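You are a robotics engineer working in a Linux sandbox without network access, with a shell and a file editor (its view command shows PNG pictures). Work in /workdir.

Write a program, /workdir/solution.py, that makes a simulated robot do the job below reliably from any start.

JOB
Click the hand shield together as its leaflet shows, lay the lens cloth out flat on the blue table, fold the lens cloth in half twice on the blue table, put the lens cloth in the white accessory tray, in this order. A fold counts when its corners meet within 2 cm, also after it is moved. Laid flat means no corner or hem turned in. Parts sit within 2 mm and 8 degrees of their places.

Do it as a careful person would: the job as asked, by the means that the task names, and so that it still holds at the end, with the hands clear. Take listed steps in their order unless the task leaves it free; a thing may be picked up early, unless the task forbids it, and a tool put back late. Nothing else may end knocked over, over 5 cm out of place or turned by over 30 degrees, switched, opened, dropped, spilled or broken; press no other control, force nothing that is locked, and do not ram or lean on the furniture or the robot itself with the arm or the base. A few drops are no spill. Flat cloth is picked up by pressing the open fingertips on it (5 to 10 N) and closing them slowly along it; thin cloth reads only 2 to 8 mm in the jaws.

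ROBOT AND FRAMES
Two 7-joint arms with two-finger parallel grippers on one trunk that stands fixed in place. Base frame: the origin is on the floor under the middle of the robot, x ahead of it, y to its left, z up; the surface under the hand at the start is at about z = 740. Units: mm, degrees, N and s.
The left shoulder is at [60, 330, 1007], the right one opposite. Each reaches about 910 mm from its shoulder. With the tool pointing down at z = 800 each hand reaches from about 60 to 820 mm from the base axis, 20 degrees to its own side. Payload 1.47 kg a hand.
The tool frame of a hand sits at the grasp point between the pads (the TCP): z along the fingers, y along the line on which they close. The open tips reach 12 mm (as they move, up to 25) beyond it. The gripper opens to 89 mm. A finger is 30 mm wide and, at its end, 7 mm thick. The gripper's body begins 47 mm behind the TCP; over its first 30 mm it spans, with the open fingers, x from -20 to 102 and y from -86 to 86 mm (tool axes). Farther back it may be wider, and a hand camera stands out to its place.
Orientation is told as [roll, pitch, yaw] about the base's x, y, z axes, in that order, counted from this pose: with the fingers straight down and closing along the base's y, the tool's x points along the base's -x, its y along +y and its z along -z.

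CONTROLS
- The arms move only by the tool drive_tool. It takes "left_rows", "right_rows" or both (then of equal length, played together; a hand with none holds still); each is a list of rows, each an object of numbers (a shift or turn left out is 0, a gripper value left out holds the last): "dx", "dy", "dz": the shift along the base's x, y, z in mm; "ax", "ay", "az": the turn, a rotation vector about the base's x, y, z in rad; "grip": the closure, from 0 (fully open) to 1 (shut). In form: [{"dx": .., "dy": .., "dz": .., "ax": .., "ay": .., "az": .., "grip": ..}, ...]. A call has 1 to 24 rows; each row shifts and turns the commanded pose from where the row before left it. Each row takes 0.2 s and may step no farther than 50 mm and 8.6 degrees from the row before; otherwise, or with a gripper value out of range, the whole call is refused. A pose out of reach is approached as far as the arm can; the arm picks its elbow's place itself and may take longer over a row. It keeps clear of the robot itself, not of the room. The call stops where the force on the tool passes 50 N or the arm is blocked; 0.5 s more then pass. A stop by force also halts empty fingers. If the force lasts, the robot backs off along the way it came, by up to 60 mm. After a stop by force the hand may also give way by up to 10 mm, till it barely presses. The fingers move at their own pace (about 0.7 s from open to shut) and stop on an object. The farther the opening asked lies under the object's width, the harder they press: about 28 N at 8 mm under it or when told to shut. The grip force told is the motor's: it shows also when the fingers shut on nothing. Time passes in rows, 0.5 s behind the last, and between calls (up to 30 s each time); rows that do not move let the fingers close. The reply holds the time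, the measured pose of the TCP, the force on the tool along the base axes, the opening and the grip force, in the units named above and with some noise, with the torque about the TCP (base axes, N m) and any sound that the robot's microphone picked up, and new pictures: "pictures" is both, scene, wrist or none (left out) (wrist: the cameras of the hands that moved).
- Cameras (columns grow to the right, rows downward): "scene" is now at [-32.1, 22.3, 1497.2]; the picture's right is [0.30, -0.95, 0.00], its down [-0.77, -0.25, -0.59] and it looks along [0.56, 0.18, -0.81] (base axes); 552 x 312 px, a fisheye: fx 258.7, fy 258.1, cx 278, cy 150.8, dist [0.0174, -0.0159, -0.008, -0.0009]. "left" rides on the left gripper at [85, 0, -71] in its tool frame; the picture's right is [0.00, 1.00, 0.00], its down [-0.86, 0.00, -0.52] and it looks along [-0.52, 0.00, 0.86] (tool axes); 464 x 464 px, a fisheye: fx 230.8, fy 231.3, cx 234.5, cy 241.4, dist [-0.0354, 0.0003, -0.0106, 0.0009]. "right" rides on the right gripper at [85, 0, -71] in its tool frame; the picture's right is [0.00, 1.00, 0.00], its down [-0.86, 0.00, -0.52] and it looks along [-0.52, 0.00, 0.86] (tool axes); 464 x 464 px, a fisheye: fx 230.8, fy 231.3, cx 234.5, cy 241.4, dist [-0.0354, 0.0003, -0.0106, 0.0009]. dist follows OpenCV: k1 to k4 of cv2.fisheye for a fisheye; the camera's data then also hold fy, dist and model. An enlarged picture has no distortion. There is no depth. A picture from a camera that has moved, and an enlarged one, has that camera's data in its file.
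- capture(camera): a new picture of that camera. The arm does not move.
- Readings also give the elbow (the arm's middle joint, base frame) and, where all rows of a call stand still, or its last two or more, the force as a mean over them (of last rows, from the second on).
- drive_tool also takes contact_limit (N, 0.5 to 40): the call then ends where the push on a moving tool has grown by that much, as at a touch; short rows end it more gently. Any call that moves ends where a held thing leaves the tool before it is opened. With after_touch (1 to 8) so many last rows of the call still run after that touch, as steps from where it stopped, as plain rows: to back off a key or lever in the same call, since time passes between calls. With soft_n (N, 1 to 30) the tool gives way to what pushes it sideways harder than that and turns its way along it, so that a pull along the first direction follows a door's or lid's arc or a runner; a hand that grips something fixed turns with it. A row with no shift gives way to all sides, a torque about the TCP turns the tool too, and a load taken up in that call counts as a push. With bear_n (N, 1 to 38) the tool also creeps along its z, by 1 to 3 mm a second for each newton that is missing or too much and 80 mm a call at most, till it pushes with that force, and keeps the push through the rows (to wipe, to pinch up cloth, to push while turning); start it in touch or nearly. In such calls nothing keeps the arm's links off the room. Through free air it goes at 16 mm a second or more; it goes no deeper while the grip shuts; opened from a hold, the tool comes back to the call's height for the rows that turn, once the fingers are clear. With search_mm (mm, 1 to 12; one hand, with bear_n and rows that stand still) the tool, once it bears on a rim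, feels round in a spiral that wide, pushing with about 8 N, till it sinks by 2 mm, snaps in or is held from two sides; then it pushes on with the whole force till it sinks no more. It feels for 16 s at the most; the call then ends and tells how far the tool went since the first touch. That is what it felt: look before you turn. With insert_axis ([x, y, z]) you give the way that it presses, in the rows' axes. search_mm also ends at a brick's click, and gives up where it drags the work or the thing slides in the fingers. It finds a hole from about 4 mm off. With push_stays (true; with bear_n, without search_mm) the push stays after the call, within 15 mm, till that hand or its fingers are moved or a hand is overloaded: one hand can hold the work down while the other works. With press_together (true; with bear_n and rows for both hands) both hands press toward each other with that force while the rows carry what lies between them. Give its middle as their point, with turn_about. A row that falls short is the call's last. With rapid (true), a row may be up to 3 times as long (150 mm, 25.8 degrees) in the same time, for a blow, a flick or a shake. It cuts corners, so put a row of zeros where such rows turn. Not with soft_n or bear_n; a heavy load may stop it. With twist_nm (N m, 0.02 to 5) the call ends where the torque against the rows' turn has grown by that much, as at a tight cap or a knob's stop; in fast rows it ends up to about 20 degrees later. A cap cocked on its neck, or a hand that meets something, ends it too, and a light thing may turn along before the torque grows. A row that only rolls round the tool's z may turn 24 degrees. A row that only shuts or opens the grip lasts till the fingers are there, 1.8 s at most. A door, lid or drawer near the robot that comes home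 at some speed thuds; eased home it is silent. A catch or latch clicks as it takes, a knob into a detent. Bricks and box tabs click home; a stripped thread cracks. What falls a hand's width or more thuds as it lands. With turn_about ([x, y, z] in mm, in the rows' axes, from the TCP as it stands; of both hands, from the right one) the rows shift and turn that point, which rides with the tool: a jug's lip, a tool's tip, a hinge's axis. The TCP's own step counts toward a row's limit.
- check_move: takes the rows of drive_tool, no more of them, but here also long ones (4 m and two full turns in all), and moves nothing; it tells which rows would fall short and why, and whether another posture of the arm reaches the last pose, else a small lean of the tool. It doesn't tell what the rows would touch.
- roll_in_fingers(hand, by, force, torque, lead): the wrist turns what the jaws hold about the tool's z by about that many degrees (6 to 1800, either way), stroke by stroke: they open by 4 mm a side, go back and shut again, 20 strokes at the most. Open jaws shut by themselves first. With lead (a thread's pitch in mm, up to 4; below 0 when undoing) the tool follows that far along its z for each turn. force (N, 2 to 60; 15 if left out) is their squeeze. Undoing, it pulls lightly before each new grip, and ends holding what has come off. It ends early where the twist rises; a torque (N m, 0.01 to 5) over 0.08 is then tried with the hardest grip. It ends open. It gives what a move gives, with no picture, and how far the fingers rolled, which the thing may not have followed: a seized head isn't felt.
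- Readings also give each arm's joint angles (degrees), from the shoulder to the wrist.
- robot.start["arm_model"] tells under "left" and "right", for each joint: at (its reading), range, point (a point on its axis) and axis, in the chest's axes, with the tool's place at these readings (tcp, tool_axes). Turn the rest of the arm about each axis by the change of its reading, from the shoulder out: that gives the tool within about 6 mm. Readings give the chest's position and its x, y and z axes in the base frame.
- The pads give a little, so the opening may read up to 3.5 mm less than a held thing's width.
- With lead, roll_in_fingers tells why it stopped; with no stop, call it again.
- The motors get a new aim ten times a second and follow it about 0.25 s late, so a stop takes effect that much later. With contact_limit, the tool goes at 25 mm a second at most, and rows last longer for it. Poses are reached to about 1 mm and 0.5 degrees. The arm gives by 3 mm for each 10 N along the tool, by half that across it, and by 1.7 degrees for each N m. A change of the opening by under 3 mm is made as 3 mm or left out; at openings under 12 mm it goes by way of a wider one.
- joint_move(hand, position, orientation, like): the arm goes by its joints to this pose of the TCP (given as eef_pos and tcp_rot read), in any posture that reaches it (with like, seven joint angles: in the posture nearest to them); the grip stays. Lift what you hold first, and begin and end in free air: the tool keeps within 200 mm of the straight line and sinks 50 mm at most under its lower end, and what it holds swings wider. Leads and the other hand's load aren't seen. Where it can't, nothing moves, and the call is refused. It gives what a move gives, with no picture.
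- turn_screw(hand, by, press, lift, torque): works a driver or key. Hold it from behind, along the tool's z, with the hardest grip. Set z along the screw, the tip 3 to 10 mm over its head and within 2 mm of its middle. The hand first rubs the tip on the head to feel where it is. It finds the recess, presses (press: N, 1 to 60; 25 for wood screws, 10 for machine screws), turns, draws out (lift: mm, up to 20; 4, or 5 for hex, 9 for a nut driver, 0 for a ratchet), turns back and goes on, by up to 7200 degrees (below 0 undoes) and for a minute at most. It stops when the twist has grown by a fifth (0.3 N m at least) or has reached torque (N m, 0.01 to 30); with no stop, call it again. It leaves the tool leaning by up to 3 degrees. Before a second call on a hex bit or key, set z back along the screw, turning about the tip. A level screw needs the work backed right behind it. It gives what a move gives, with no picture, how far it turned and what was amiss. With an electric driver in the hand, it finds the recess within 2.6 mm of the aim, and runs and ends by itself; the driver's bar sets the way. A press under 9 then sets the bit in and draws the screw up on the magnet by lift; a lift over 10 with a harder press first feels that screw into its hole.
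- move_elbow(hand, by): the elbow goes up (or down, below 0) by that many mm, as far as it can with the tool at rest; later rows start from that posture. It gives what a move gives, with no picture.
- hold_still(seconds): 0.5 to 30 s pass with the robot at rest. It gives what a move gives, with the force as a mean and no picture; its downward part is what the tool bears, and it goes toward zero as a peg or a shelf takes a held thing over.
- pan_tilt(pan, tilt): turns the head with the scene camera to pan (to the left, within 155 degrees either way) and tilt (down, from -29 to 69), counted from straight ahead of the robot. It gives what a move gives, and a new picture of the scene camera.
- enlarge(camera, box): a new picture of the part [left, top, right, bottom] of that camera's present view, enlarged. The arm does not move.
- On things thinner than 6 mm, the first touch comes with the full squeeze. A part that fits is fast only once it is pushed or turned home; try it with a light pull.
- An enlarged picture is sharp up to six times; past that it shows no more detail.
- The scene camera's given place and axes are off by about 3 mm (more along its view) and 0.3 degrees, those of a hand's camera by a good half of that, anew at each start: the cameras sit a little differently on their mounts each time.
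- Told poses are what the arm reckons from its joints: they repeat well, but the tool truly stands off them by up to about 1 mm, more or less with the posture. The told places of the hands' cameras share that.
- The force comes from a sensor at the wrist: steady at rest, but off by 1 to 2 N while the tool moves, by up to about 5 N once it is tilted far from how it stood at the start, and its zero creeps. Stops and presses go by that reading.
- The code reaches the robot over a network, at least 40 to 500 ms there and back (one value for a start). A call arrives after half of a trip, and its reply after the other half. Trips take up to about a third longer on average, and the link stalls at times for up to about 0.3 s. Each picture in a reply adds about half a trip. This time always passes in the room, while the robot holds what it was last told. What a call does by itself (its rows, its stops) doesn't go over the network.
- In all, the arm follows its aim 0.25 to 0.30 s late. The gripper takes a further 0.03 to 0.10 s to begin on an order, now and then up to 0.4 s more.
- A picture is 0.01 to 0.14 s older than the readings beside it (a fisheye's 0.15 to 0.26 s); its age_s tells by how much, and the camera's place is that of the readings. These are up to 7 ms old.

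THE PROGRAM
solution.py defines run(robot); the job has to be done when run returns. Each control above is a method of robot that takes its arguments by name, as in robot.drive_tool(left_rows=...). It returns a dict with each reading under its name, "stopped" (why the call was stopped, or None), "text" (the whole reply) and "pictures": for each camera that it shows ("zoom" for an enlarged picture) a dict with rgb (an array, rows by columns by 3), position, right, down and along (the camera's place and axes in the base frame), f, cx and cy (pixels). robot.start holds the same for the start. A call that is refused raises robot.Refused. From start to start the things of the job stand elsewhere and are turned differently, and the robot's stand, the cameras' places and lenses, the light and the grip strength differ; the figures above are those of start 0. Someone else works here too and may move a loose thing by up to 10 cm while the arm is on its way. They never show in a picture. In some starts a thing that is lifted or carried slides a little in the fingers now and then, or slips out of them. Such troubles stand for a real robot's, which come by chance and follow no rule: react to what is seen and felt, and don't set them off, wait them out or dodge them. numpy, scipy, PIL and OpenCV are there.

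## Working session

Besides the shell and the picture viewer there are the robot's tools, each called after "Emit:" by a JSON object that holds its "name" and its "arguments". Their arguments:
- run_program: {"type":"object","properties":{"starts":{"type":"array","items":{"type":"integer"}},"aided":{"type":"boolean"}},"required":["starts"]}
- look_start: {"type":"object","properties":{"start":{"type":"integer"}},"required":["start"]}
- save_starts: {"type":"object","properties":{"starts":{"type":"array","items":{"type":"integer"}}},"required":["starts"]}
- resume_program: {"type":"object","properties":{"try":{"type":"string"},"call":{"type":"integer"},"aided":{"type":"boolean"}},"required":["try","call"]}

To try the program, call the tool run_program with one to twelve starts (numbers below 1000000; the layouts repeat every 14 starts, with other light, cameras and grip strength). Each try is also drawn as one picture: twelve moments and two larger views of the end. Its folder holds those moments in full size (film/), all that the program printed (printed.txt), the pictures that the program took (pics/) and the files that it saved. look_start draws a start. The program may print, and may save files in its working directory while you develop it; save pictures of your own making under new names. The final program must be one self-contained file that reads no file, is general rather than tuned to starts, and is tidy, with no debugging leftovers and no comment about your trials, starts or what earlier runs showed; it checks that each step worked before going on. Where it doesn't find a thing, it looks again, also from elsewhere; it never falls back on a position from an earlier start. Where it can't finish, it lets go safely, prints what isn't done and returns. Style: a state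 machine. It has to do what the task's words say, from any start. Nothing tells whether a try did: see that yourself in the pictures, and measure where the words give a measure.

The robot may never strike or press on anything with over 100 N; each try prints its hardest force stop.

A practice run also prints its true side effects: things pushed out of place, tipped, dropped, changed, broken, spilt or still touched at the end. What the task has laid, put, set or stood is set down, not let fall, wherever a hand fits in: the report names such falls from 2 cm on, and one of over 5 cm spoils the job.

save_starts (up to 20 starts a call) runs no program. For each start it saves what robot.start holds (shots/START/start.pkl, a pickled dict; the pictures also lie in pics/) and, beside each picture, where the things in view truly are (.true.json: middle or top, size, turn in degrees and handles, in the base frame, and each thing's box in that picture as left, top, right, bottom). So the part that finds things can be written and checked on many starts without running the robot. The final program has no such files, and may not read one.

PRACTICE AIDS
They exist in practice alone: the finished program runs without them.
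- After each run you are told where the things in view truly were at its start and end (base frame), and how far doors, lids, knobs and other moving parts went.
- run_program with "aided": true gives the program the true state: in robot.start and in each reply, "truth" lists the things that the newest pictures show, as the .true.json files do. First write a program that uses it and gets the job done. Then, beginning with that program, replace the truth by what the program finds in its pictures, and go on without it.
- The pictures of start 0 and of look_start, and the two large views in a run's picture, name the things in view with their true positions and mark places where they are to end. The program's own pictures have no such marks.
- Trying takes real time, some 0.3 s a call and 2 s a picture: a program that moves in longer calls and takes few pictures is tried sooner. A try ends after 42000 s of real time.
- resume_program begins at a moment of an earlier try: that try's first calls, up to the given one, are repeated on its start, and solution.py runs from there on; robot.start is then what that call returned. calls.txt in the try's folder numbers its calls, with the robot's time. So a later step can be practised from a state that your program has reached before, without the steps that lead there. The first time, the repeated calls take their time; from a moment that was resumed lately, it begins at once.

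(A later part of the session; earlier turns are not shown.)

Emit:
{"name": "run_program", "arguments": {"starts": [196,197,198,199,200,201,202,203,204,205,206,207], "aided": false}}

```text
start 196: the program ran to its end; ended at 1346 s after 763 calls; force stops 0; side effects: none; picture: runs/072_start196/film.png
truly, at the start (base frame, mm): clear cover glass middle [640.0, 12.0, 759.0], turned -90.0 degrees; dark green filter glass middle [560.0, 12.0, 759.0], turned -90.0 degrees; clear cover glass middle [480.0, 12.0, 759.0], turned -90.0 degrees; yellow glass retainer middle [360.0, -14.0, 756.0], turned 65.0 degrees; black shield grip middle [346.0, 214.0, 762.0], turned 180.0 degrees; lens cloth middle [489.0, 511.0, 760.0], its own corners [[486.0, 614.0, 741.0], [547.0, 531.0, 741.0], [427.0, 400.0, 741.0], [446.0, 423.0, 780.0]], 22% lying open; blue table top [670.0, 490.0, 740.0], turned -90.0 degrees; white accessory tray top [519.0, 743.0, 744.0], turned -71.0 degrees; hand shield middle [554.0, 208.0, 766.0], turned -90.0 degrees; short kitting board middle [520.0, 130.0, 749.0], turned -90.0 degrees; shield leaflet middle [833.0, 427.0, 873.0], turned -97.0 degrees
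truly, at the end (base frame, mm): dark green filter glass middle [593.0, 208.0, 763.0], turned -90.0 degrees; clear cover glass middle [593.0, 208.0, 766.0], turned -90.0 degrees; yellow glass retainer middle [593.0, 208.0, 774.0], turned 89.0 degrees; black shield grip middle [458.0, 209.0, 774.0], turned -91.0 degrees; lens cloth middle [528.0, 753.0, 747.0], its own corners [[571.0, 844.0, 745.0], [565.0, 842.0, 746.0], [568.0, 843.0, 749.0], [568.0, 836.0, 755.0]], 26% lying open; blue table top [670.0, 490.0, 740.0], turned -90.0 degrees; white accessory tray top [519.0, 744.0, 744.0], turned -71.0 degrees; white accessory tray middle [519.0, 744.0, 755.0], turned -71.0 degrees; hand shield middle [547.0, 208.0, 766.0], turned -90.0 degrees
LINE_UP: stopped in row 1 (left hand): the held thing left the tool; the commanded pose is now the measured one
STAND_GRIP_UP: stopped in row 1 (left hand): the held thing left the tool; the commanded pose is now the measured one
SPREAD_CLOTH: no corner trails within reach
The job is done.

start 197: the program ran to its end; ended at 5067 s after 2872 calls; force stops 0; side effects: none; picture: runs/072_start197/film.png
truly, at the start (base frame, mm): clear cover glass middle [690.0, -138.0, 759.0], turned -90.0 degrees; dark green filter glass middle [610.0, -138.0, 759.0], turned -90.0 degrees; clear cover glass middle [530.0, -138.0, 759.0], turned -90.0 degrees; yellow glass retainer middle [432.0, -171.0, 756.0], turned -151.0 degrees; black shield grip middle [434.0, 55.0, 771.0], turned 0.0 degrees; lens cloth middle [617.0, 288.0, 759.0], its own corners [[638.0, 390.0, 741.0], [673.0, 302.0, 743.0], [537.0, 215.0, 741.0], [530.0, 226.0, 741.0]], 24% lying open; blue table top [720.0, 340.0, 740.0], turned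 -90.0 degrees; white accessory tray top [570.0, 580.0, 744.0], turned -77.0 degrees; short kitting board middle [570.0, -20.0, 749.0], turned -90.0 degrees; hand shield middle [604.0, 58.0, 766.0], turned -90.0 degrees
truly, at the end (base frame, mm): dark green filter glass middle [644.0, 55.0, 763.0], turned -90.0 degrees; clear cover glass middle [644.0, 55.0, 766.0], turned -90.0 degrees; yellow glass retainer middle [643.0, 54.0, 774.0], turned -90.0 degrees; black shield grip middle [508.0, 55.0, 774.0], turned -90.0 degrees; lens cloth middle [624.0, 326.0, 747.0], its own corners [[656.0, 486.0, 741.0], [665.0, 300.0, 743.0], [663.0, 160.0, 760.0], [682.0, 228.0, 753.0]], 38% lying open; blue table top [720.0, 340.0, 740.0], turned -90.0 degrees; white accessory tray top [570.0, 581.0, 744.0], turned -78.0 degrees; white accessory tray middle [570.0, 581.0, 755.0], turned -78.0 degrees
SPREAD_CLOTH: the cloth is still doubled
FOLD_AGAIN: the quarters do not lie on each other
SPREAD_CLOTH: the corner lies too close to the other hand
SPREAD_CLOTH: more than one corner trails
SPREAD_CLOTH: more than one corner trails
SPREAD_CLOTH: the cloth is still doubled
SPREAD_CLOTH: more than one corner trails
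SPREAD_CLOTH: the corner lies too close to the other hand
SPREAD_CLOTH: the cloth is still doubled
SPREAD_CLOTH: more than one corner trails
FOLD_AGAIN: the quarters do not lie on each other
SPREAD_CLOTH: more than one corner trails
SPREAD_CLOTH: the corner lies too close to the other hand
SPREAD_CLOTH: no corner trails within reach
SPREAD_CLOTH: the cloth is still doubled
SPREAD_CLOTH: more than one corner trails
STOW_CLOTH: the cloth does not lie folded in the tray
SPREAD_CLOTH: the cloth is still doubled
TURN_CLOTH: stopped in row 9 (right hand): the held thing left the tool; the commanded pose is now the measured one
FOLD_AGAIN: the quarters do not lie on each other
SPREAD_CLOTH: more than one corner trails
SPREAD_CLOTH: the corner lies too close to the other hand
SPREAD_CLOTH: the cloth is still doubled
STOW_CLOTH: the cloth does not lie folded in the tray
SPREAD_CLOTH: the cloth is still doubled
Not done: lay the lens cloth out flat; fold it in half; fold it in half again; put it in the tray

start 198: the program ran to its end; ended at 2677 s after 1293 calls; force stops 0; side effects: none; picture: runs/072_start198/film.png
truly, at the start (base frame, mm): clear cover glass middle [640.0, 12.0, 759.0], turned -90.0 degrees; dark green filter glass middle [560.0, 12.0, 759.0], turned -90.0 degrees; clear cover glass middle [480.0, 12.0, 759.0], turned -90.0 degrees; yellow glass retainer middle [383.0, -55.0, 756.0], turned 46.0 degrees; black shield grip middle [384.0, 205.0, 771.0], turned 0.0 degrees; lens cloth middle [461.0, 463.0, 760.0], its own corners [[434.0, 566.0, 741.0], [471.0, 438.0, 741.0], [422.0, 347.0, 741.0], [493.0, 382.0, 770.0]], 21% lying open; blue table top [670.0, 490.0, 740.0], turned -90.0 degrees; white accessory tray top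 [500.0, 763.0, 744.0], turned -86.0 degrees; short kitting board middle [520.0, 130.0, 749.0], turned -90.0 degrees; hand shield middle [554.0, 208.0, 766.0], turned -90.0 degrees
truly, at the end (base frame, mm): dark green filter glass middle [593.0, 210.0, 763.0], turned -91.0 degrees; clear cover glass middle [593.0, 210.0, 766.0], turned -91.0 degrees; yellow glass retainer middle [593.0, 210.0, 774.0], turned 89.0 degrees; black shield grip middle [458.0, 212.0, 774.0], turned -90.0 degrees; lens cloth middle [503.0, 770.0, 747.0], its own corners [[560.0, 848.0, 747.0], [560.0, 849.0, 748.0], [567.0, 841.0, 747.0], [559.0, 848.0, 745.0]], 26% lying open; blue table top [670.0, 490.0, 740.0], turned -90.0 degrees; white accessory tray top [501.0, 763.0, 744.0], turned -86.0 degrees; white accessory tray middle [501.0, 763.0, 755.0], turned -86.0 degrees; hand shield middle [547.0, 211.0, 766.0], turned -91.0 degrees
LINE_UP: stopped in row 4 (left hand): the held thing left the tool; the commanded pose is now the measured one
SPREAD_CLOTH: no corner trails within reach
SPREAD_CLOTH: no corner trails within reach
SPREAD_CLOTH: the fingers have not caught the cloth
SPREAD_CLOTH: more than one corner trails
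SPREAD_CLOTH: more than one corner trails
FOLD_AGAIN: the quarters do not lie on each other
SPREAD_CLOTH: more than one corner trails
SPREAD_CLOTH: no corner trails within reach
SPREAD_CLOTH: the cloth is still doubled
SPREAD_CLOTH: no corner trails within reach
SPREAD_CLOTH: the cloth is still doubled
STOW_CLOTH: the cloth does not lie folded in the tray
SPREAD_CLOTH: the corner lies too close to the other hand
SPREAD_CLOTH: no corner trails within reach
SPREAD_CLOTH: more than one corner trails
The job is done.

start 199: the program ran to its end; ended at 1179 s after 718 calls; force stops 0; side effects: none; picture: runs/072_start199/film.png
truly, at the start (base frame, mm): clear cover glass middle [640.0, 12.0, 759.0], turned -90.0 degrees; dark green filter glass middle [560.0, 12.0, 759.0], turned -90.0 degrees; clear cover glass middle [480.0, 12.0, 759.0], turned -90.0 degrees; yellow glass retainer middle [374.0, -32.0, 756.0], turned -180.0 degrees; black shield grip middle [384.0, 205.0, 771.0], turned 0.0 degrees; lens cloth middle [537.0, 446.0, 756.0], its own corners [[516.0, 540.0, 741.0], [588.0, 472.0, 741.0], [502.0, 329.0, 750.0], [447.0, 358.0, 741.0]], 27% lying open; blue table top [670.0, 490.0, 740.0], turned -90.0 degrees; white accessory tray top [560.0, 733.0, 744.0], turned -90.0 degrees; hand shield middle [554.0, 208.0, 766.0], turned -90.0 degrees; short kitting board middle [520.0, 130.0, 749.0], turned -90.0 degrees; shield leaflet middle [821.0, 439.0, 873.0], turned -86.0 degrees; white accessory tray middle [560.0, 733.0, 755.0], turned -90.0 degrees
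truly, at the end (base frame, mm): dark green filter glass middle [596.0, 210.0, 763.0], turned -90.0 degrees; clear cover glass middle [595.0, 210.0, 766.0], turned -90.0 degrees; yellow glass retainer middle [595.0, 210.0, 774.0], turned 90.0 degrees; black shield grip middle [460.0, 211.0, 774.0], turned -90.0 degrees; lens cloth middle [566.0, 728.0, 747.0], its own corners [[623.0, 811.0, 747.0], [622.0, 808.0, 747.0], [621.0, 812.0, 748.0], [623.0, 800.0, 753.0]], 26% lying open; blue table top [670.0, 490.0, 740.0], turned -90.0 degrees; white accessory tray top [557.0, 733.0, 744.0], turned -90.0 degrees; white accessory tray middle [557.0, 733.0, 755.0], turned -90.0 degrees; hand shield middle [548.0, 211.0, 766.0], turned -90.0 degrees
LINE_UP: stopped in row 13 (left hand): the held thing left the tool; the commanded pose is now the measured one
SPREAD_CLOTH: no corner trails within reach
SPREAD_CLOTH: no corner trails within reach
SPREAD_CLOTH: the cloth has slipped from the fingers
STOW_CLOTH: the cloth does not lie folded in the tray
SPREAD_CLOTH: no corner trails within reach
The job is done.

start 200: the program ran to its end; ended at 892 s after 543 calls; force stops 0; side effects: none; picture: runs/072_start200/film.png
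truly, at the start (base frame, mm): clear cover glass middle [690.0, -138.0, 759.0], turned -90.0 degrees; dark green filter glass middle [610.0, -138.0, 759.0], turned -90.0 degrees; clear cover glass middle [530.0, -138.0, 759.0], turned -90.0 degrees; yellow glass retainer middle [412.0, -225.0, 753.0], turned 81.0 degrees; black shield grip middle [434.0, 55.0, 771.0], turned 0.0 degrees; lens cloth middle [524.0, 328.0, 759.0], its own corners [[500.0, 421.0, 741.0], [573.0, 345.0, 741.0], [487.0, 219.0, 741.0], [482.0, 248.0, 741.0]], 19% lying open; blue table top [720.0, 340.0, 740.0], turned -90.0 degrees; white accessory tray top [551.0, 582.0, 744.0], turned -72.0 degrees; hand shield middle [604.0, 58.0, 766.0], turned -90.0 degrees; short kitting board middle [570.0, -20.0, 749.0], turned -90.0 degrees
truly, at the end (base frame, mm): dark green filter glass middle [644.0, 56.0, 763.0], turned -90.0 degrees; clear cover glass middle [644.0, 55.0, 766.0], turned -90.0 degrees; yellow glass retainer middle [644.0, 56.0, 774.0], turned 90.0 degrees; black shield grip middle [509.0, 56.0, 774.0], turned -91.0 degrees; lens cloth middle [562.0, 594.0, 747.0], its own corners [[597.0, 683.0, 746.0], [595.0, 682.0, 747.0], [596.0, 683.0, 752.0], [603.0, 683.0, 745.0]], 26% lying open; blue table top [720.0, 340.0, 740.0], turned -90.0 degrees; white accessory tray top [550.0, 582.0, 744.0], turned -72.0 degrees; white accessory tray middle [550.0, 582.0, 755.0], turned -72.0 degrees
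SPREAD_CLOTH: no corner trails within reach
SPREAD_CLOTH: more than one corner trails
SPREAD_CLOTH: the corner lies too close to the other hand
The job is done.

start 201: the program ran to its end; ended at 1083 s after 637 calls; force stops 0; side effects: none; picture: runs/072_start201/film.png
truly, at the start (base frame, mm): clear cover glass middle [690.0, -138.0, 759.0], turned -90.0 degrees; dark green filter glass middle [610.0, -138.0, 759.0], turned -90.0 degrees; clear cover glass middle [530.0, -138.0, 759.0], turned -90.0 degrees; yellow glass retainer middle [419.0, -192.0, 756.0], turned 33.0 degrees; black shield grip middle [434.0, 55.0, 771.0], turned 0.0 degrees; lens cloth middle [566.0, 354.0, 757.0], its own corners [[563.0, 451.0, 741.0], [623.0, 362.0, 742.0], [509.0, 255.0, 741.0], [557.0, 278.0, 760.0]], 20% lying open; blue table top [720.0, 340.0, 740.0], turned -90.0 degrees; white accessory tray top [503.0, 583.0, 744.0], turned -95.0 degrees; hand shield middle [604.0, 58.0, 766.0], turned -90.0 degrees; short kitting board middle [570.0, -20.0, 749.0], turned -90.0 degrees
truly, at the end (base frame, mm): dark green filter glass middle [643.0, 57.0, 763.0], turned -91.0 degrees; yellow glass retainer middle [643.0, 56.0, 774.0], turned 89.0 degrees; black shield grip middle [508.0, 57.0, 774.0], turned -91.0 degrees; lens cloth middle [509.0, 591.0, 747.0], its own corners [[587.0, 646.0, 748.0], [594.0, 641.0, 747.0], [585.0, 650.0, 747.0], [588.0, 648.0, 746.0]], 26% lying open; blue table top [720.0, 340.0, 740.0], turned -90.0 degrees; white accessory tray top [504.0, 583.0, 744.0], turned -95.0 degrees; white accessory tray middle [504.0, 583.0, 755.0], turned -95.0 degrees
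SPREAD_CLOTH: the corner lies too close to the other hand
FOLD_AGAIN: the quarters do not lie on each other
The job is done.

start 202: the program ran to its end; ended at 1156 s after 680 calls; force stops 0; side effects: none; picture: runs/072_start202/film.png
truly, at the start (base frame, mm): clear cover glass middle [640.0, 12.0, 759.0], turned -90.0 degrees; dark green filter glass middle [560.0, 12.0, 759.0], turned -90.0 degrees; clear cover glass middle [480.0, 12.0, 759.0], turned -90.0 degrees; yellow glass retainer middle [393.0, -8.0, 756.0], turned -116.0 degrees; black shield grip middle [384.0, 205.0, 771.0], turned 0.0 degrees; lens cloth middle [473.0, 495.0, 757.0], its own corners [[466.0, 591.0, 741.0], [524.0, 494.0, 741.0], [419.0, 395.0, 741.0], [456.0, 423.0, 752.0]], 17% lying open; blue table top [670.0, 490.0, 740.0], turned -90.0 degrees; white accessory tray top [501.0, 779.0, 744.0], turned -111.0 degrees; hand shield middle [554.0, 208.0, 766.0], turned -90.0 degrees; shield leaflet middle [817.0, 389.0, 873.0], turned -90.0 degrees; short kitting board middle [520.0, 130.0, 749.0], turned -90.0 degrees; white accessory tray middle [501.0, 779.0, 755.0], turned -111.0 degrees
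truly, at the end (base frame, mm): dark green filter glass middle [594.0, 211.0, 763.0], turned -91.0 degrees; yellow glass retainer middle [593.0, 211.0, 774.0], turned -91.0 degrees; black shield grip middle [458.0, 213.0, 774.0], turned -91.0 degrees; lens cloth middle [512.0, 782.0, 747.0], its own corners [[600.0, 826.0, 749.0], [596.0, 825.0, 750.0], [594.0, 821.0, 751.0], [603.0, 828.0, 745.0]], 26% lying open; blue table top [670.0, 490.0, 740.0], turned -90.0 degrees; white accessory tray top [501.0, 780.0, 744.0], turned -111.0 degrees; hand shield middle [547.0, 212.0, 766.0], turned -91.0 degrees; white accessory tray middle [501.0, 780.0, 755.0], turned -111.0 degrees
PICK_PART: the clear cover glass is not in the fingers
SPREAD_CLOTH: no corner trails within reach
SPREAD_CLOTH: no corner trails within reach
SPREAD_CLOTH: the cloth is still doubled
SPREAD_CLOTH: the cloth has slipped from the fingers
The job is done.

start 203: the program ran to its end; ended at 4598 s after 2689 calls; force stops 0; side effects: none; picture: runs/072_start203/film.png
truly, at the start (base frame, mm): clear cover glass middle [690.0, -188.0, 759.0], turned -90.0 degrees; dark green filter glass middle [610.0, -188.0, 759.0], turned -90.0 degrees; clear cover glass middle [530.0, -188.0, 759.0], turned -90.0 degrees; yellow glass retainer middle [446.0, -244.0, 756.0], turned 113.0 degrees; black shield grip middle [434.0, 5.0, 771.0], turned 0.0 degrees; lens cloth middle [575.0, 262.0, 760.0], its own corners [[566.0, 359.0, 741.0], [634.0, 281.0, 743.0], [538.0, 159.0, 741.0], [574.0, 181.0, 760.0]], 19% lying open; blue table top [720.0, 290.0, 740.0], turned -90.0 degrees; white accessory tray top [634.0, 535.0, 744.0], turned -92.0 degrees; short kitting board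 middle [570.0, -70.0, 749.0], turned -90.0 degrees; hand shield middle [604.0, 8.0, 766.0], turned -90.0 degrees
truly, at the end (base frame, mm): dark green filter glass middle [736.0, -64.0, 763.0], turned -93.0 degrees; yellow glass retainer middle [736.0, -64.0, 774.0], turned 87.0 degrees; black shield grip middle [601.0, -57.0, 774.0], turned -93.0 degrees; lens cloth middle [640.0, 545.0, 748.0], its own corners [[709.0, 614.0, 750.0], [709.0, 612.0, 746.0], [714.0, 610.0, 745.0], [710.0, 609.0, 756.0]], 26% lying open; blue table top [720.0, 290.0, 740.0], turned -90.0 degrees; white accessory tray top [632.0, 536.0, 744.0], turned -92.0 degrees; white accessory tray middle [632.0, 536.0, 755.0], turned -92.0 degrees
LINE_UP: stopped in row 6 (right hand): the held thing left the tool; the commanded pose is now the measured one
LINE_UP: the window holder is not where it was
LINE_UP: stopped in row 1 (right hand): the held thing left the tool; the commanded pose is now the measured one
SPREAD_CLOTH: no corner trails within reach
FOLD_AGAIN: the lower half lies too close to the board
FOLD_AGAIN: the quarters do not lie on each other
TURN_CLOTH: the cloth has slipped from the fingers
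STOW_CLOTH: the cloth does not lie folded in the tray
SPREAD_CLOTH: the cloth is still doubled
SPREAD_CLOTH: more than one corner trails
SPREAD_CLOTH: more than one corner trails
SPREAD_CLOTH: the fingers have not caught the cloth
SPREAD_CLOTH: no corner trails within reach
SPREAD_CLOTH: the cloth is still doubled
The job is done.

start 204: the program ran to its end; ended at 714 s after 436 calls; force stops 0; side effects: none; picture: runs/072_start204/film.png
truly, at the start (base frame, mm): clear cover glass middle [690.0, -138.0, 759.0], turned -90.0 degrees; dark green filter glass middle [610.0, -138.0, 759.0], turned -90.0 degrees; clear cover glass middle [530.0, -138.0, 759.0], turned -90.0 degrees; yellow glass retainer middle [448.0, -138.0, 756.0], turned -90.0 degrees; black shield grip middle [434.0, 55.0, 771.0], turned 0.0 degrees; lens cloth middle [574.0, 271.0, 760.0], its own corners [[549.0, 383.0, 741.0], [624.0, 298.0, 742.0], [525.0, 169.0, 755.0], [575.0, 186.0, 791.0]], 21% lying open; blue table top [720.0, 340.0, 740.0], turned -90.0 degrees; white accessory tray top [552.0, 615.0, 744.0], turned -71.0 degrees; hand shield middle [604.0, 58.0, 766.0], turned -90.0 degrees; short kitting board middle [570.0, -20.0, 749.0], turned -90.0 degrees
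truly, at the end (base frame, mm): dark green filter glass middle [645.0, 59.0, 763.0], turned -90.0 degrees; clear cover glass middle [645.0, 60.0, 766.0], turned -89.0 degrees; yellow glass retainer middle [644.0, 60.0, 774.0], turned -89.0 degrees; black shield grip middle [509.0, 58.0, 774.0], turned -89.0 degrees; lens cloth middle [554.0, 628.0, 747.0], its own corners [[600.0, 713.0, 750.0], [600.0, 713.0, 748.0], [605.0, 714.0, 747.0], [602.0, 708.0, 750.0]], 26% lying open; blue table top [720.0, 340.0, 740.0], turned -90.0 degrees; white accessory tray top [551.0, 616.0, 744.0], turned -71.0 degrees; white accessory tray middle [551.0, 616.0, 755.0], turned -71.0 degrees
SPREAD_CLOTH: more than one corner trails
The job is done.

start 205: the program ran to its end; ended at 837 s after 503 calls; force stops 0; side effects: none; picture: runs/072_start205/film.png
truly, at the start (base frame, mm): clear cover glass middle [640.0, 12.0, 759.0], turned -90.0 degrees; dark green filter glass middle [560.0, 12.0, 759.0], turned -90.0 degrees; clear cover glass middle [480.0, 12.0, 759.0], turned -90.0 degrees; yellow glass retainer middle [398.0, 12.0, 756.0], turned -90.0 degrees; black shield grip middle [384.0, 205.0, 771.0], turned 0.0 degrees; lens cloth middle [533.0, 503.0, 761.0], its own corners [[516.0, 611.0, 741.0], [579.0, 518.0, 742.0], [475.0, 407.0, 741.0], [559.0, 428.0, 747.0]], 20% lying open; blue table top [670.0, 490.0, 740.0], turned -90.0 degrees; white accessory tray top [500.0, 758.0, 744.0], turned -89.0 degrees; short kitting board middle [520.0, 130.0, 749.0], turned -90.0 degrees; hand shield middle [554.0, 208.0, 766.0], turned -90.0 degrees
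truly, at the end (base frame, mm): dark green filter glass middle [596.0, 209.0, 763.0], turned -90.0 degrees; clear cover glass middle [596.0, 209.0, 766.0], turned -90.0 degrees; yellow glass retainer middle [595.0, 210.0, 774.0], turned -91.0 degrees; black shield grip middle [460.0, 210.0, 774.0], turned -90.0 degrees; lens cloth middle [515.0, 766.0, 747.0], its own corners [[576.0, 838.0, 754.0], [575.0, 838.0, 754.0], [572.0, 846.0, 751.0], [577.0, 845.0, 745.0]], 26% lying open; blue table top [670.0, 490.0, 740.0], turned -90.0 degrees; white accessory tray top [500.0, 761.0, 744.0], turned -89.0 degrees; white accessory tray middle [500.0, 761.0, 755.0], turned -89.0 degrees; hand shield middle [549.0, 210.0, 766.0], turned -90.0 degrees
SPREAD_CLOTH: the cloth is still doubled
SPREAD_CLOTH: more than one corner trails
SPREAD_CLOTH: the cloth is still doubled
SPREAD_CLOTH: no corner trails within reach
The job is done.

start 206: the program ran to its end; ended at 5099 s after 3094 calls; force stops 0; side effects: none; picture: runs/072_start206/film.png
truly, at the start (base frame, mm): clear cover glass middle [640.0, 12.0, 759.0], turned -90.0 degrees; dark green filter glass middle [560.0, 12.0, 759.0], turned -90.0 degrees; clear cover glass middle [480.0, 12.0, 759.0], turned -90.0 degrees; yellow glass retainer middle [355.0, -69.0, 753.0], turned 83.0 degrees; black shield grip middle [374.0, 258.0, 764.0], turned 21.0 degrees; lens cloth middle [520.0, 543.0, 760.0], its own corners [[517.0, 641.0, 741.0], [579.0, 552.0, 741.0], [447.0, 447.0, 742.0], [474.0, 462.0, 744.0]], 26% lying open; blue table top [670.0, 490.0, 740.0], turned -90.0 degrees; white accessory tray top [512.0, 785.0, 744.0], turned -105.0 degrees; hand shield middle [554.0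, 208.0, 766.0], turned -90.0 degrees; short kitting board middle [520.0, 130.0, 749.0], turned -90.0 degrees; shield leaflet middle [803.0, 402.0, 873.0], turned -91.0 degrees
truly, at the end (base frame, mm): dark green filter glass middle [591.0, 211.0, 763.0], turned -90.0 degrees; clear cover glass middle [591.0, 211.0, 766.0], turned -90.0 degrees; yellow glass retainer middle [591.0, 211.0, 774.0], turned 89.0 degrees; black shield grip middle [456.0, 211.0, 774.0], turned -90.0 degrees; lens cloth middle [397.0, 434.0, 744.0], its own corners [[345.0, 512.0, 741.0], [331.0, 506.0, 742.0], [327.0, 504.0, 741.0], [344.0, 508.0, 747.0]], 27% lying open; blue table top [670.0, 490.0, 740.0], turned -90.0 degrees; white accessory tray top [510.0, 787.0, 744.0], turned -105.0 degrees; hand shield middle [545.0, 211.0, 766.0], turned -90.0 degrees; white accessory tray middle [510.0, 787.0, 755.0], turned -105.0 degrees
SPREAD_CLOTH: no corner trails within reach
SPREAD_CLOTH: no corner trails within reach
SPREAD_CLOTH: the fingers have not caught the corner
SPREAD_CLOTH: the fingers have not caught the corner
SPREAD_CLOTH: no corner trails within reach
SPREAD_CLOTH: more than one corner trails
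SPREAD_CLOTH: no corner trails within reach
SPREAD_CLOTH: the corner lies too close to the other hand
FOLD_AGAIN: the quarters do not lie on each other
SPREAD_CLOTH: no corner trails within reach
SHIFT_CLOTH: the folded cloth is not fit to be taken
SPREAD_CLOTH: no corner trails within reach
SPREAD_CLOTH: no corner trails within reach
SPREAD_CLOTH: more than one corner trails
SPREAD_CLOTH: more than one corner trails
SPREAD_CLOTH: no corner trails within reach
SPREAD_CLOTH: the fingers have not caught the corner
SPREAD_CLOTH: the corner lies too close to the other hand
SPREAD_CLOTH: the fingers have not caught the corner
SPREAD_CLOTH: the cloth is still doubled
SPREAD_CLOTH: the cloth is still doubled
SPREAD_CLOTH: no corner trails within reach
SPREAD_CLOTH: the fingers have not caught the corner
SPREAD_CLOTH: no corner trails within reach
SPREAD_CLOTH: more than one corner trails
SPREAD_CLOTH: no corner trails within reach
SPREAD_CLOTH: the corner lies too close to the other hand
SPREAD_CLOTH: no corner trails within reach
SPREAD_CLOTH: more than one corner trails
TAKE_QUARTERS: the folded cloth is not fit to be taken
SPREAD_CLOTH: no corner trails within reach
FOLD_ONCE: the fingers have not caught the cloth
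FREE_CLOTH: stopped in row 4 (right hand): the held thing left the tool; the commanded pose is now the measured one
SPREAD_CLOTH: no corner trails within reach
FOLD_AGAIN: the quarters do not lie on each other
Not done: lay the lens cloth out flat; fold it in half; fold it in half again; put it in the tray

start 207: the program ran to its end; ended at 693 s after 375 calls; force stops 0; side effects: none; picture: runs/072_start207/film.png
truly, at the start (base frame, mm): clear cover glass middle [690.0, -188.0, 759.0], turned -90.0 degrees; dark green filter glass middle [610.0, -188.0, 759.0], turned -90.0 degrees; clear cover glass middle [530.0, -188.0, 759.0], turned -90.0 degrees; yellow glass retainer middle [419.0, -261.0, 755.0], turned -126.0 degrees; black shield grip middle [434.0, 5.0, 771.0], turned 0.0 degrees; lens cloth middle [609.0, 289.0, 760.0], its own corners [[601.0, 386.0, 741.0], [653.0, 289.0, 742.0], [552.0, 202.0, 742.0], [566.0, 228.0, 778.0]], 18% lying open; blue table top [720.0, 290.0, 740.0], turned -90.0 degrees; white accessory tray top [596.0, 521.0, 744.0], turned -103.0 degrees; short kitting board middle [570.0, -70.0, 749.0], turned -90.0 degrees; hand shield middle [604.0, 8.0, 766.0], turned -90.0 degrees
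truly, at the end (base frame, mm): clear cover glass middle [690.0, -188.0, 759.0], turned -90.0 degrees; dark green filter glass middle [610.0, -188.0, 759.0], turned -90.0 degrees; clear cover glass middle [649.0, 28.0, 764.0], turned -88.0 degrees; yellow glass retainer middle [417.0, -261.0, 755.0], turned -124.0 degrees; black shield grip middle [434.0, 5.0, 771.0], turned 0.0 degrees; lens cloth middle [609.0, 289.0, 760.0], its own corners [[601.0, 386.0, 741.0], [653.0, 289.0, 742.0], [552.0, 202.0, 742.0], [566.0, 228.0, 778.0]], 18% lying open; blue table top [720.0, 290.0, 740.0], turned -90.0 degrees; white accessory tray top [596.0, 521.0, 744.0], turned -103.0 degrees; white accessory tray middle [596.0, 521.0, 755.0], turned -103.0 degrees
LINE_UP: stopped in row 1 (right hand): the held thing left the tool; the commanded pose is now the measured one
LINE_UP: the dark green filter glass does not go in
LINE_UP: the dark green filter glass does not go in
LINE_UP: the window holder is not where it was
LINE_UP: the dark green filter glass does not go in
LINE_UP: stopped in row 5 (right hand): the held thing left the tool; the commanded pose is now the measured one
LINE_UP: the dark green filter glass does not go in
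LINE_UP: the dark green filter glass does not go in
LINE_UP: the dark green filter glass does not go in
CLEAR_HANDS: stopped in row 1 (right hand): the held thing left the tool; the commanded pose is now the measured one
LINE_UP: the dark green filter glass does not go in
LINE_UP: the dark green filter glass does not go in
LINE_UP: the part has slid in the fingers
CLEAR_HANDS: stopped in row 1 (right hand): the held thing left the tool; the commanded pose is now the measured one
LINE_UP: the dark green filter glass does not go in
LINE_UP: the dark green filter glass does not go in
LINE_UP: the dark green filter glass does not go in
CLEAR_HANDS: stopped in row 4 (right hand): the held thing left the tool; the commanded pose is now the measured one
LINE_UP: the dark green filter glass does not go in
LINE_UP: the part has slid in the fingers
LINE_UP: stopped in row 2 (right hand): the held thing left the tool; the commanded pose is now the measured one
LINE_UP: the dark green filter glass does not go in
LINE_UP: the window holder is not where it was
Not done: put in the dark green filter glass; put in the clear cover glass; put in the yellow retainer; put in the black grip; lay the lens cloth out flat; fold it in half; fold it in half again; put it in the tray
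```

```bash
cd /workdir; cmp solution.py solution_072.py; ls -d runs/072*
```

```text
runs/072_start196
runs/072_start197
runs/072_start198
runs/072_start199
runs/072_start200
runs/072_start201
runs/072_start202
runs/072_start203
runs/072_start204
runs/072_start205
runs/072_start206
runs/072_start207
```

```bash
cd /workdir/runs/072_start207; head -60 calls.txt | cut -c1-200; ls pics | grep png | head -40 | tr '\n' ' '
```

```text
1 0.2 s capture
2 0.6 s enlarge
3 1.0 s enlarge
4 1.7 s capture
5 2.1 s enlarge
6 2.5 s enlarge
7 3.3 s capture
8 9.1 s drive_tool
9 14.7 s drive_tool
10 15.0 s capture
11 18.8 s drive_tool
12 19.1 s capture
13 22.4 s drive_tool
14 22.7 s capture
15 24.6 s drive_tool
16 27.2 s drive_tool
17 28.4 s drive_tool
18 29.9 s drive_tool
19 31.8 s drive_tool
20 33.2 s drive_tool
21 35.4 s drive_tool
22 35.6 s enlarge
23 37.8 s drive_tool
24 38.5 s drive_tool
25 40.1 s drive_tool
26 41.6 s drive_tool
27 45.0 s drive_tool
28 45.2 s capture
29 49.0 s drive_tool
30 49.3 s capture
31 51.3 s drive_tool
32 53.0 s drive_tool
33 58.7 s drive_tool
34 64.2 s drive_tool
35 66.0 s drive_tool
36 68.5 s drive_tool
37 68.7 s capture
38 70.8 s drive_tool
39 72.6 s drive_tool
40 78.2 s drive_tool
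41 83.8 s drive_tool
42 84.9 s drive_tool
43 86.5 s drive_tool
44 86.9 s capture
45 88.9 s drive_tool
46 90.8 s drive_tool
47 96.5 s drive_tool
48 102.0 s drive_tool
49 103.9 s drive_tool
50 106.3 s drive_tool
51 106.5 s capture
52 108.6 s drive_tool
53 110.5 s drive_tool
54 112.3 s drive_tool
55 116.9 s drive_tool
56 117.1 s capture
57 118.9 s drive_tool
58 121.5 s drive_tool
59 122.7 s drive_tool
60 124.9 s drive_tool
000_left.png 000_right.png 000_scene.png 001_left.png 002_zoom.png 003_zoom.png 004_right.png 005_zoom.png 006_zoom.png 007_scene.png 012_right.png 014_right.png 017_right.png 027_zoom.png 034_right.png 037_right.png 046_right.png 056_right.png 066_right.png 073_right.png 081_zoom.png 086_zoom.png 098_zoom.png 103_zoom.png 115_zoom.png 119_zoom.png 128_right.png 131_right.png 133_right.png 141_zoom.png 145_zoom.png 160_right.png 163_right.png 165_right.png 173_zoom.png 177_zoom.png 188_zoom.png 193_zoom.png 204_zoom.png 208_zoom.png 
```

View /workdir/runs/072_start207/film.png

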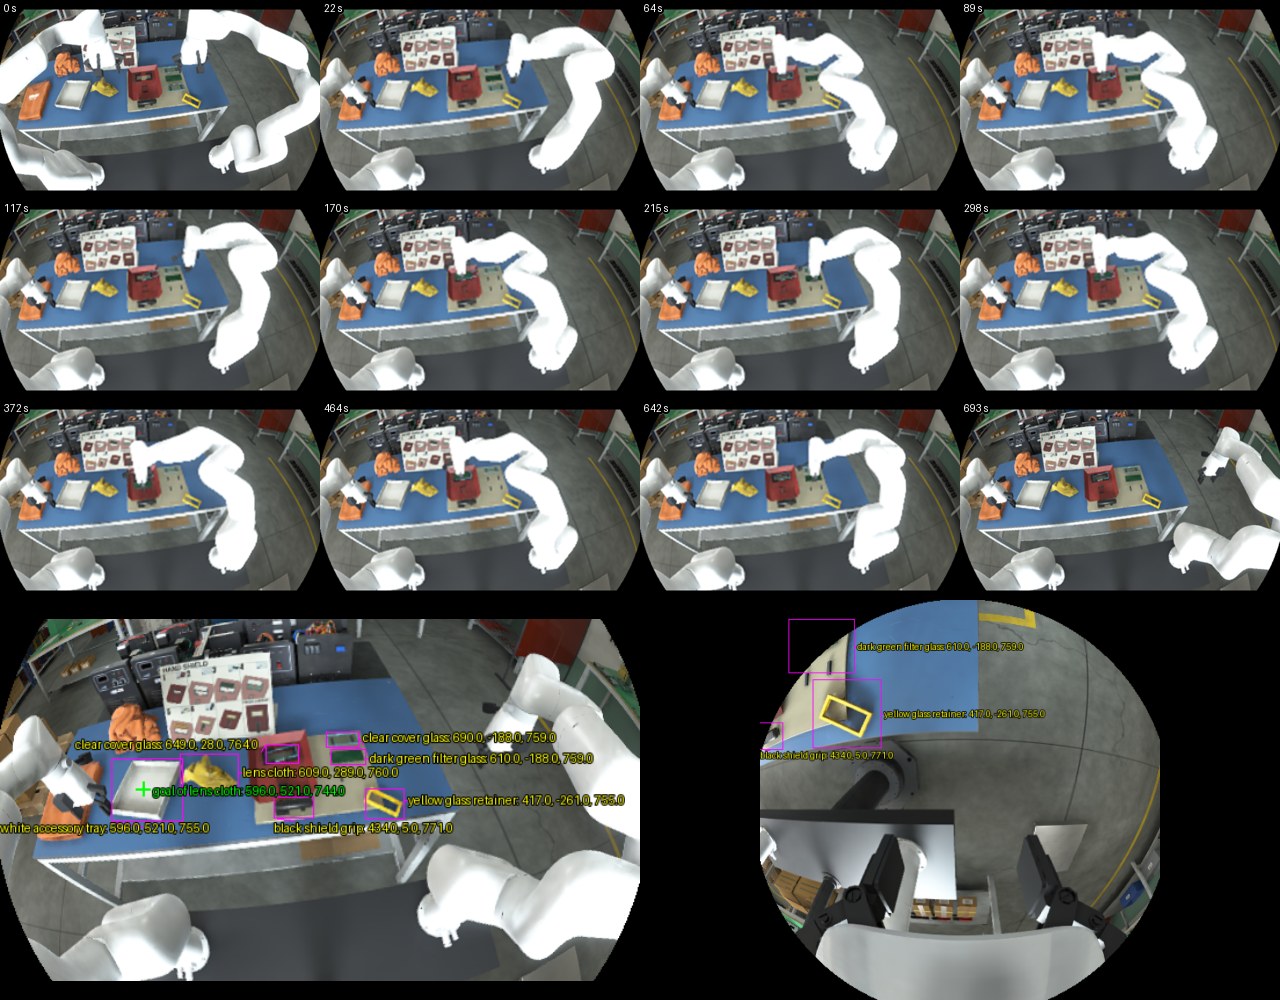

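```bash
cd /workdir; cmp solution.py solution_072.py && echo same; wc -l solution.py; ls runs/072_start207/pics | head -100
```

```text
same
2172 solution.py
000_left.json
000_left.png
000_right.json
000_right.png
000_scene.json
000_scene.png
001_left.json
001_left.png
002_zoom.json
002_zoom.png
003_zoom.json
003_zoom.png
004_right.json
004_right.png
005_zoom.json
005_zoom.png
006_zoom.json
006_zoom.png
007_scene.json
007_scene.png
012_right.json
012_right.png
014_right.json
014_right.png
017_right.json
017_right.png
027_zoom.json
027_zoom.png
034_right.json
034_right.png
037_right.json
037_right.png
046_right.json
046_right.png
056_right.json
056_right.png
066_right.json
066_right.png
073_right.json
073_right.png
081_zoom.json
081_zoom.png
086_zoom.json
086_zoom.png
098_zoom.json
098_zoom.png
103_zoom.json
103_zoom.png
115_zoom.json
115_zoom.png
119_zoom.json
119_zoom.png
128_right.json
128_right.png
131_right.json
131_right.png
133_right.json
133_right.png
141_zoom.json
141_zoom.png
145_zoom.json
145_zoom.png
160_right.json
160_right.png
163_right.json
163_right.png
165_right.json
165_right.png
173_zoom.json
173_zoom.png
177_zoom.json
177_zoom.png
188_zoom.json
188_zoom.png
193_zoom.json
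193_zoom.png
204_zoom.json
204_zoom.png
208_zoom.json
208_zoom.png
222_right.json
222_right.png
224_right.json
224_right.png
226_right.json
226_right.png
235_zoom.json
235_zoom.png
239_zoom.json
239_zoom.png
250_zoom.json
250_zoom.png
254_zoom.json
254_zoom.png
265_zoom.json
265_zoom.png
272_right.json
272_right.png
275_right.json
275_right.png
```

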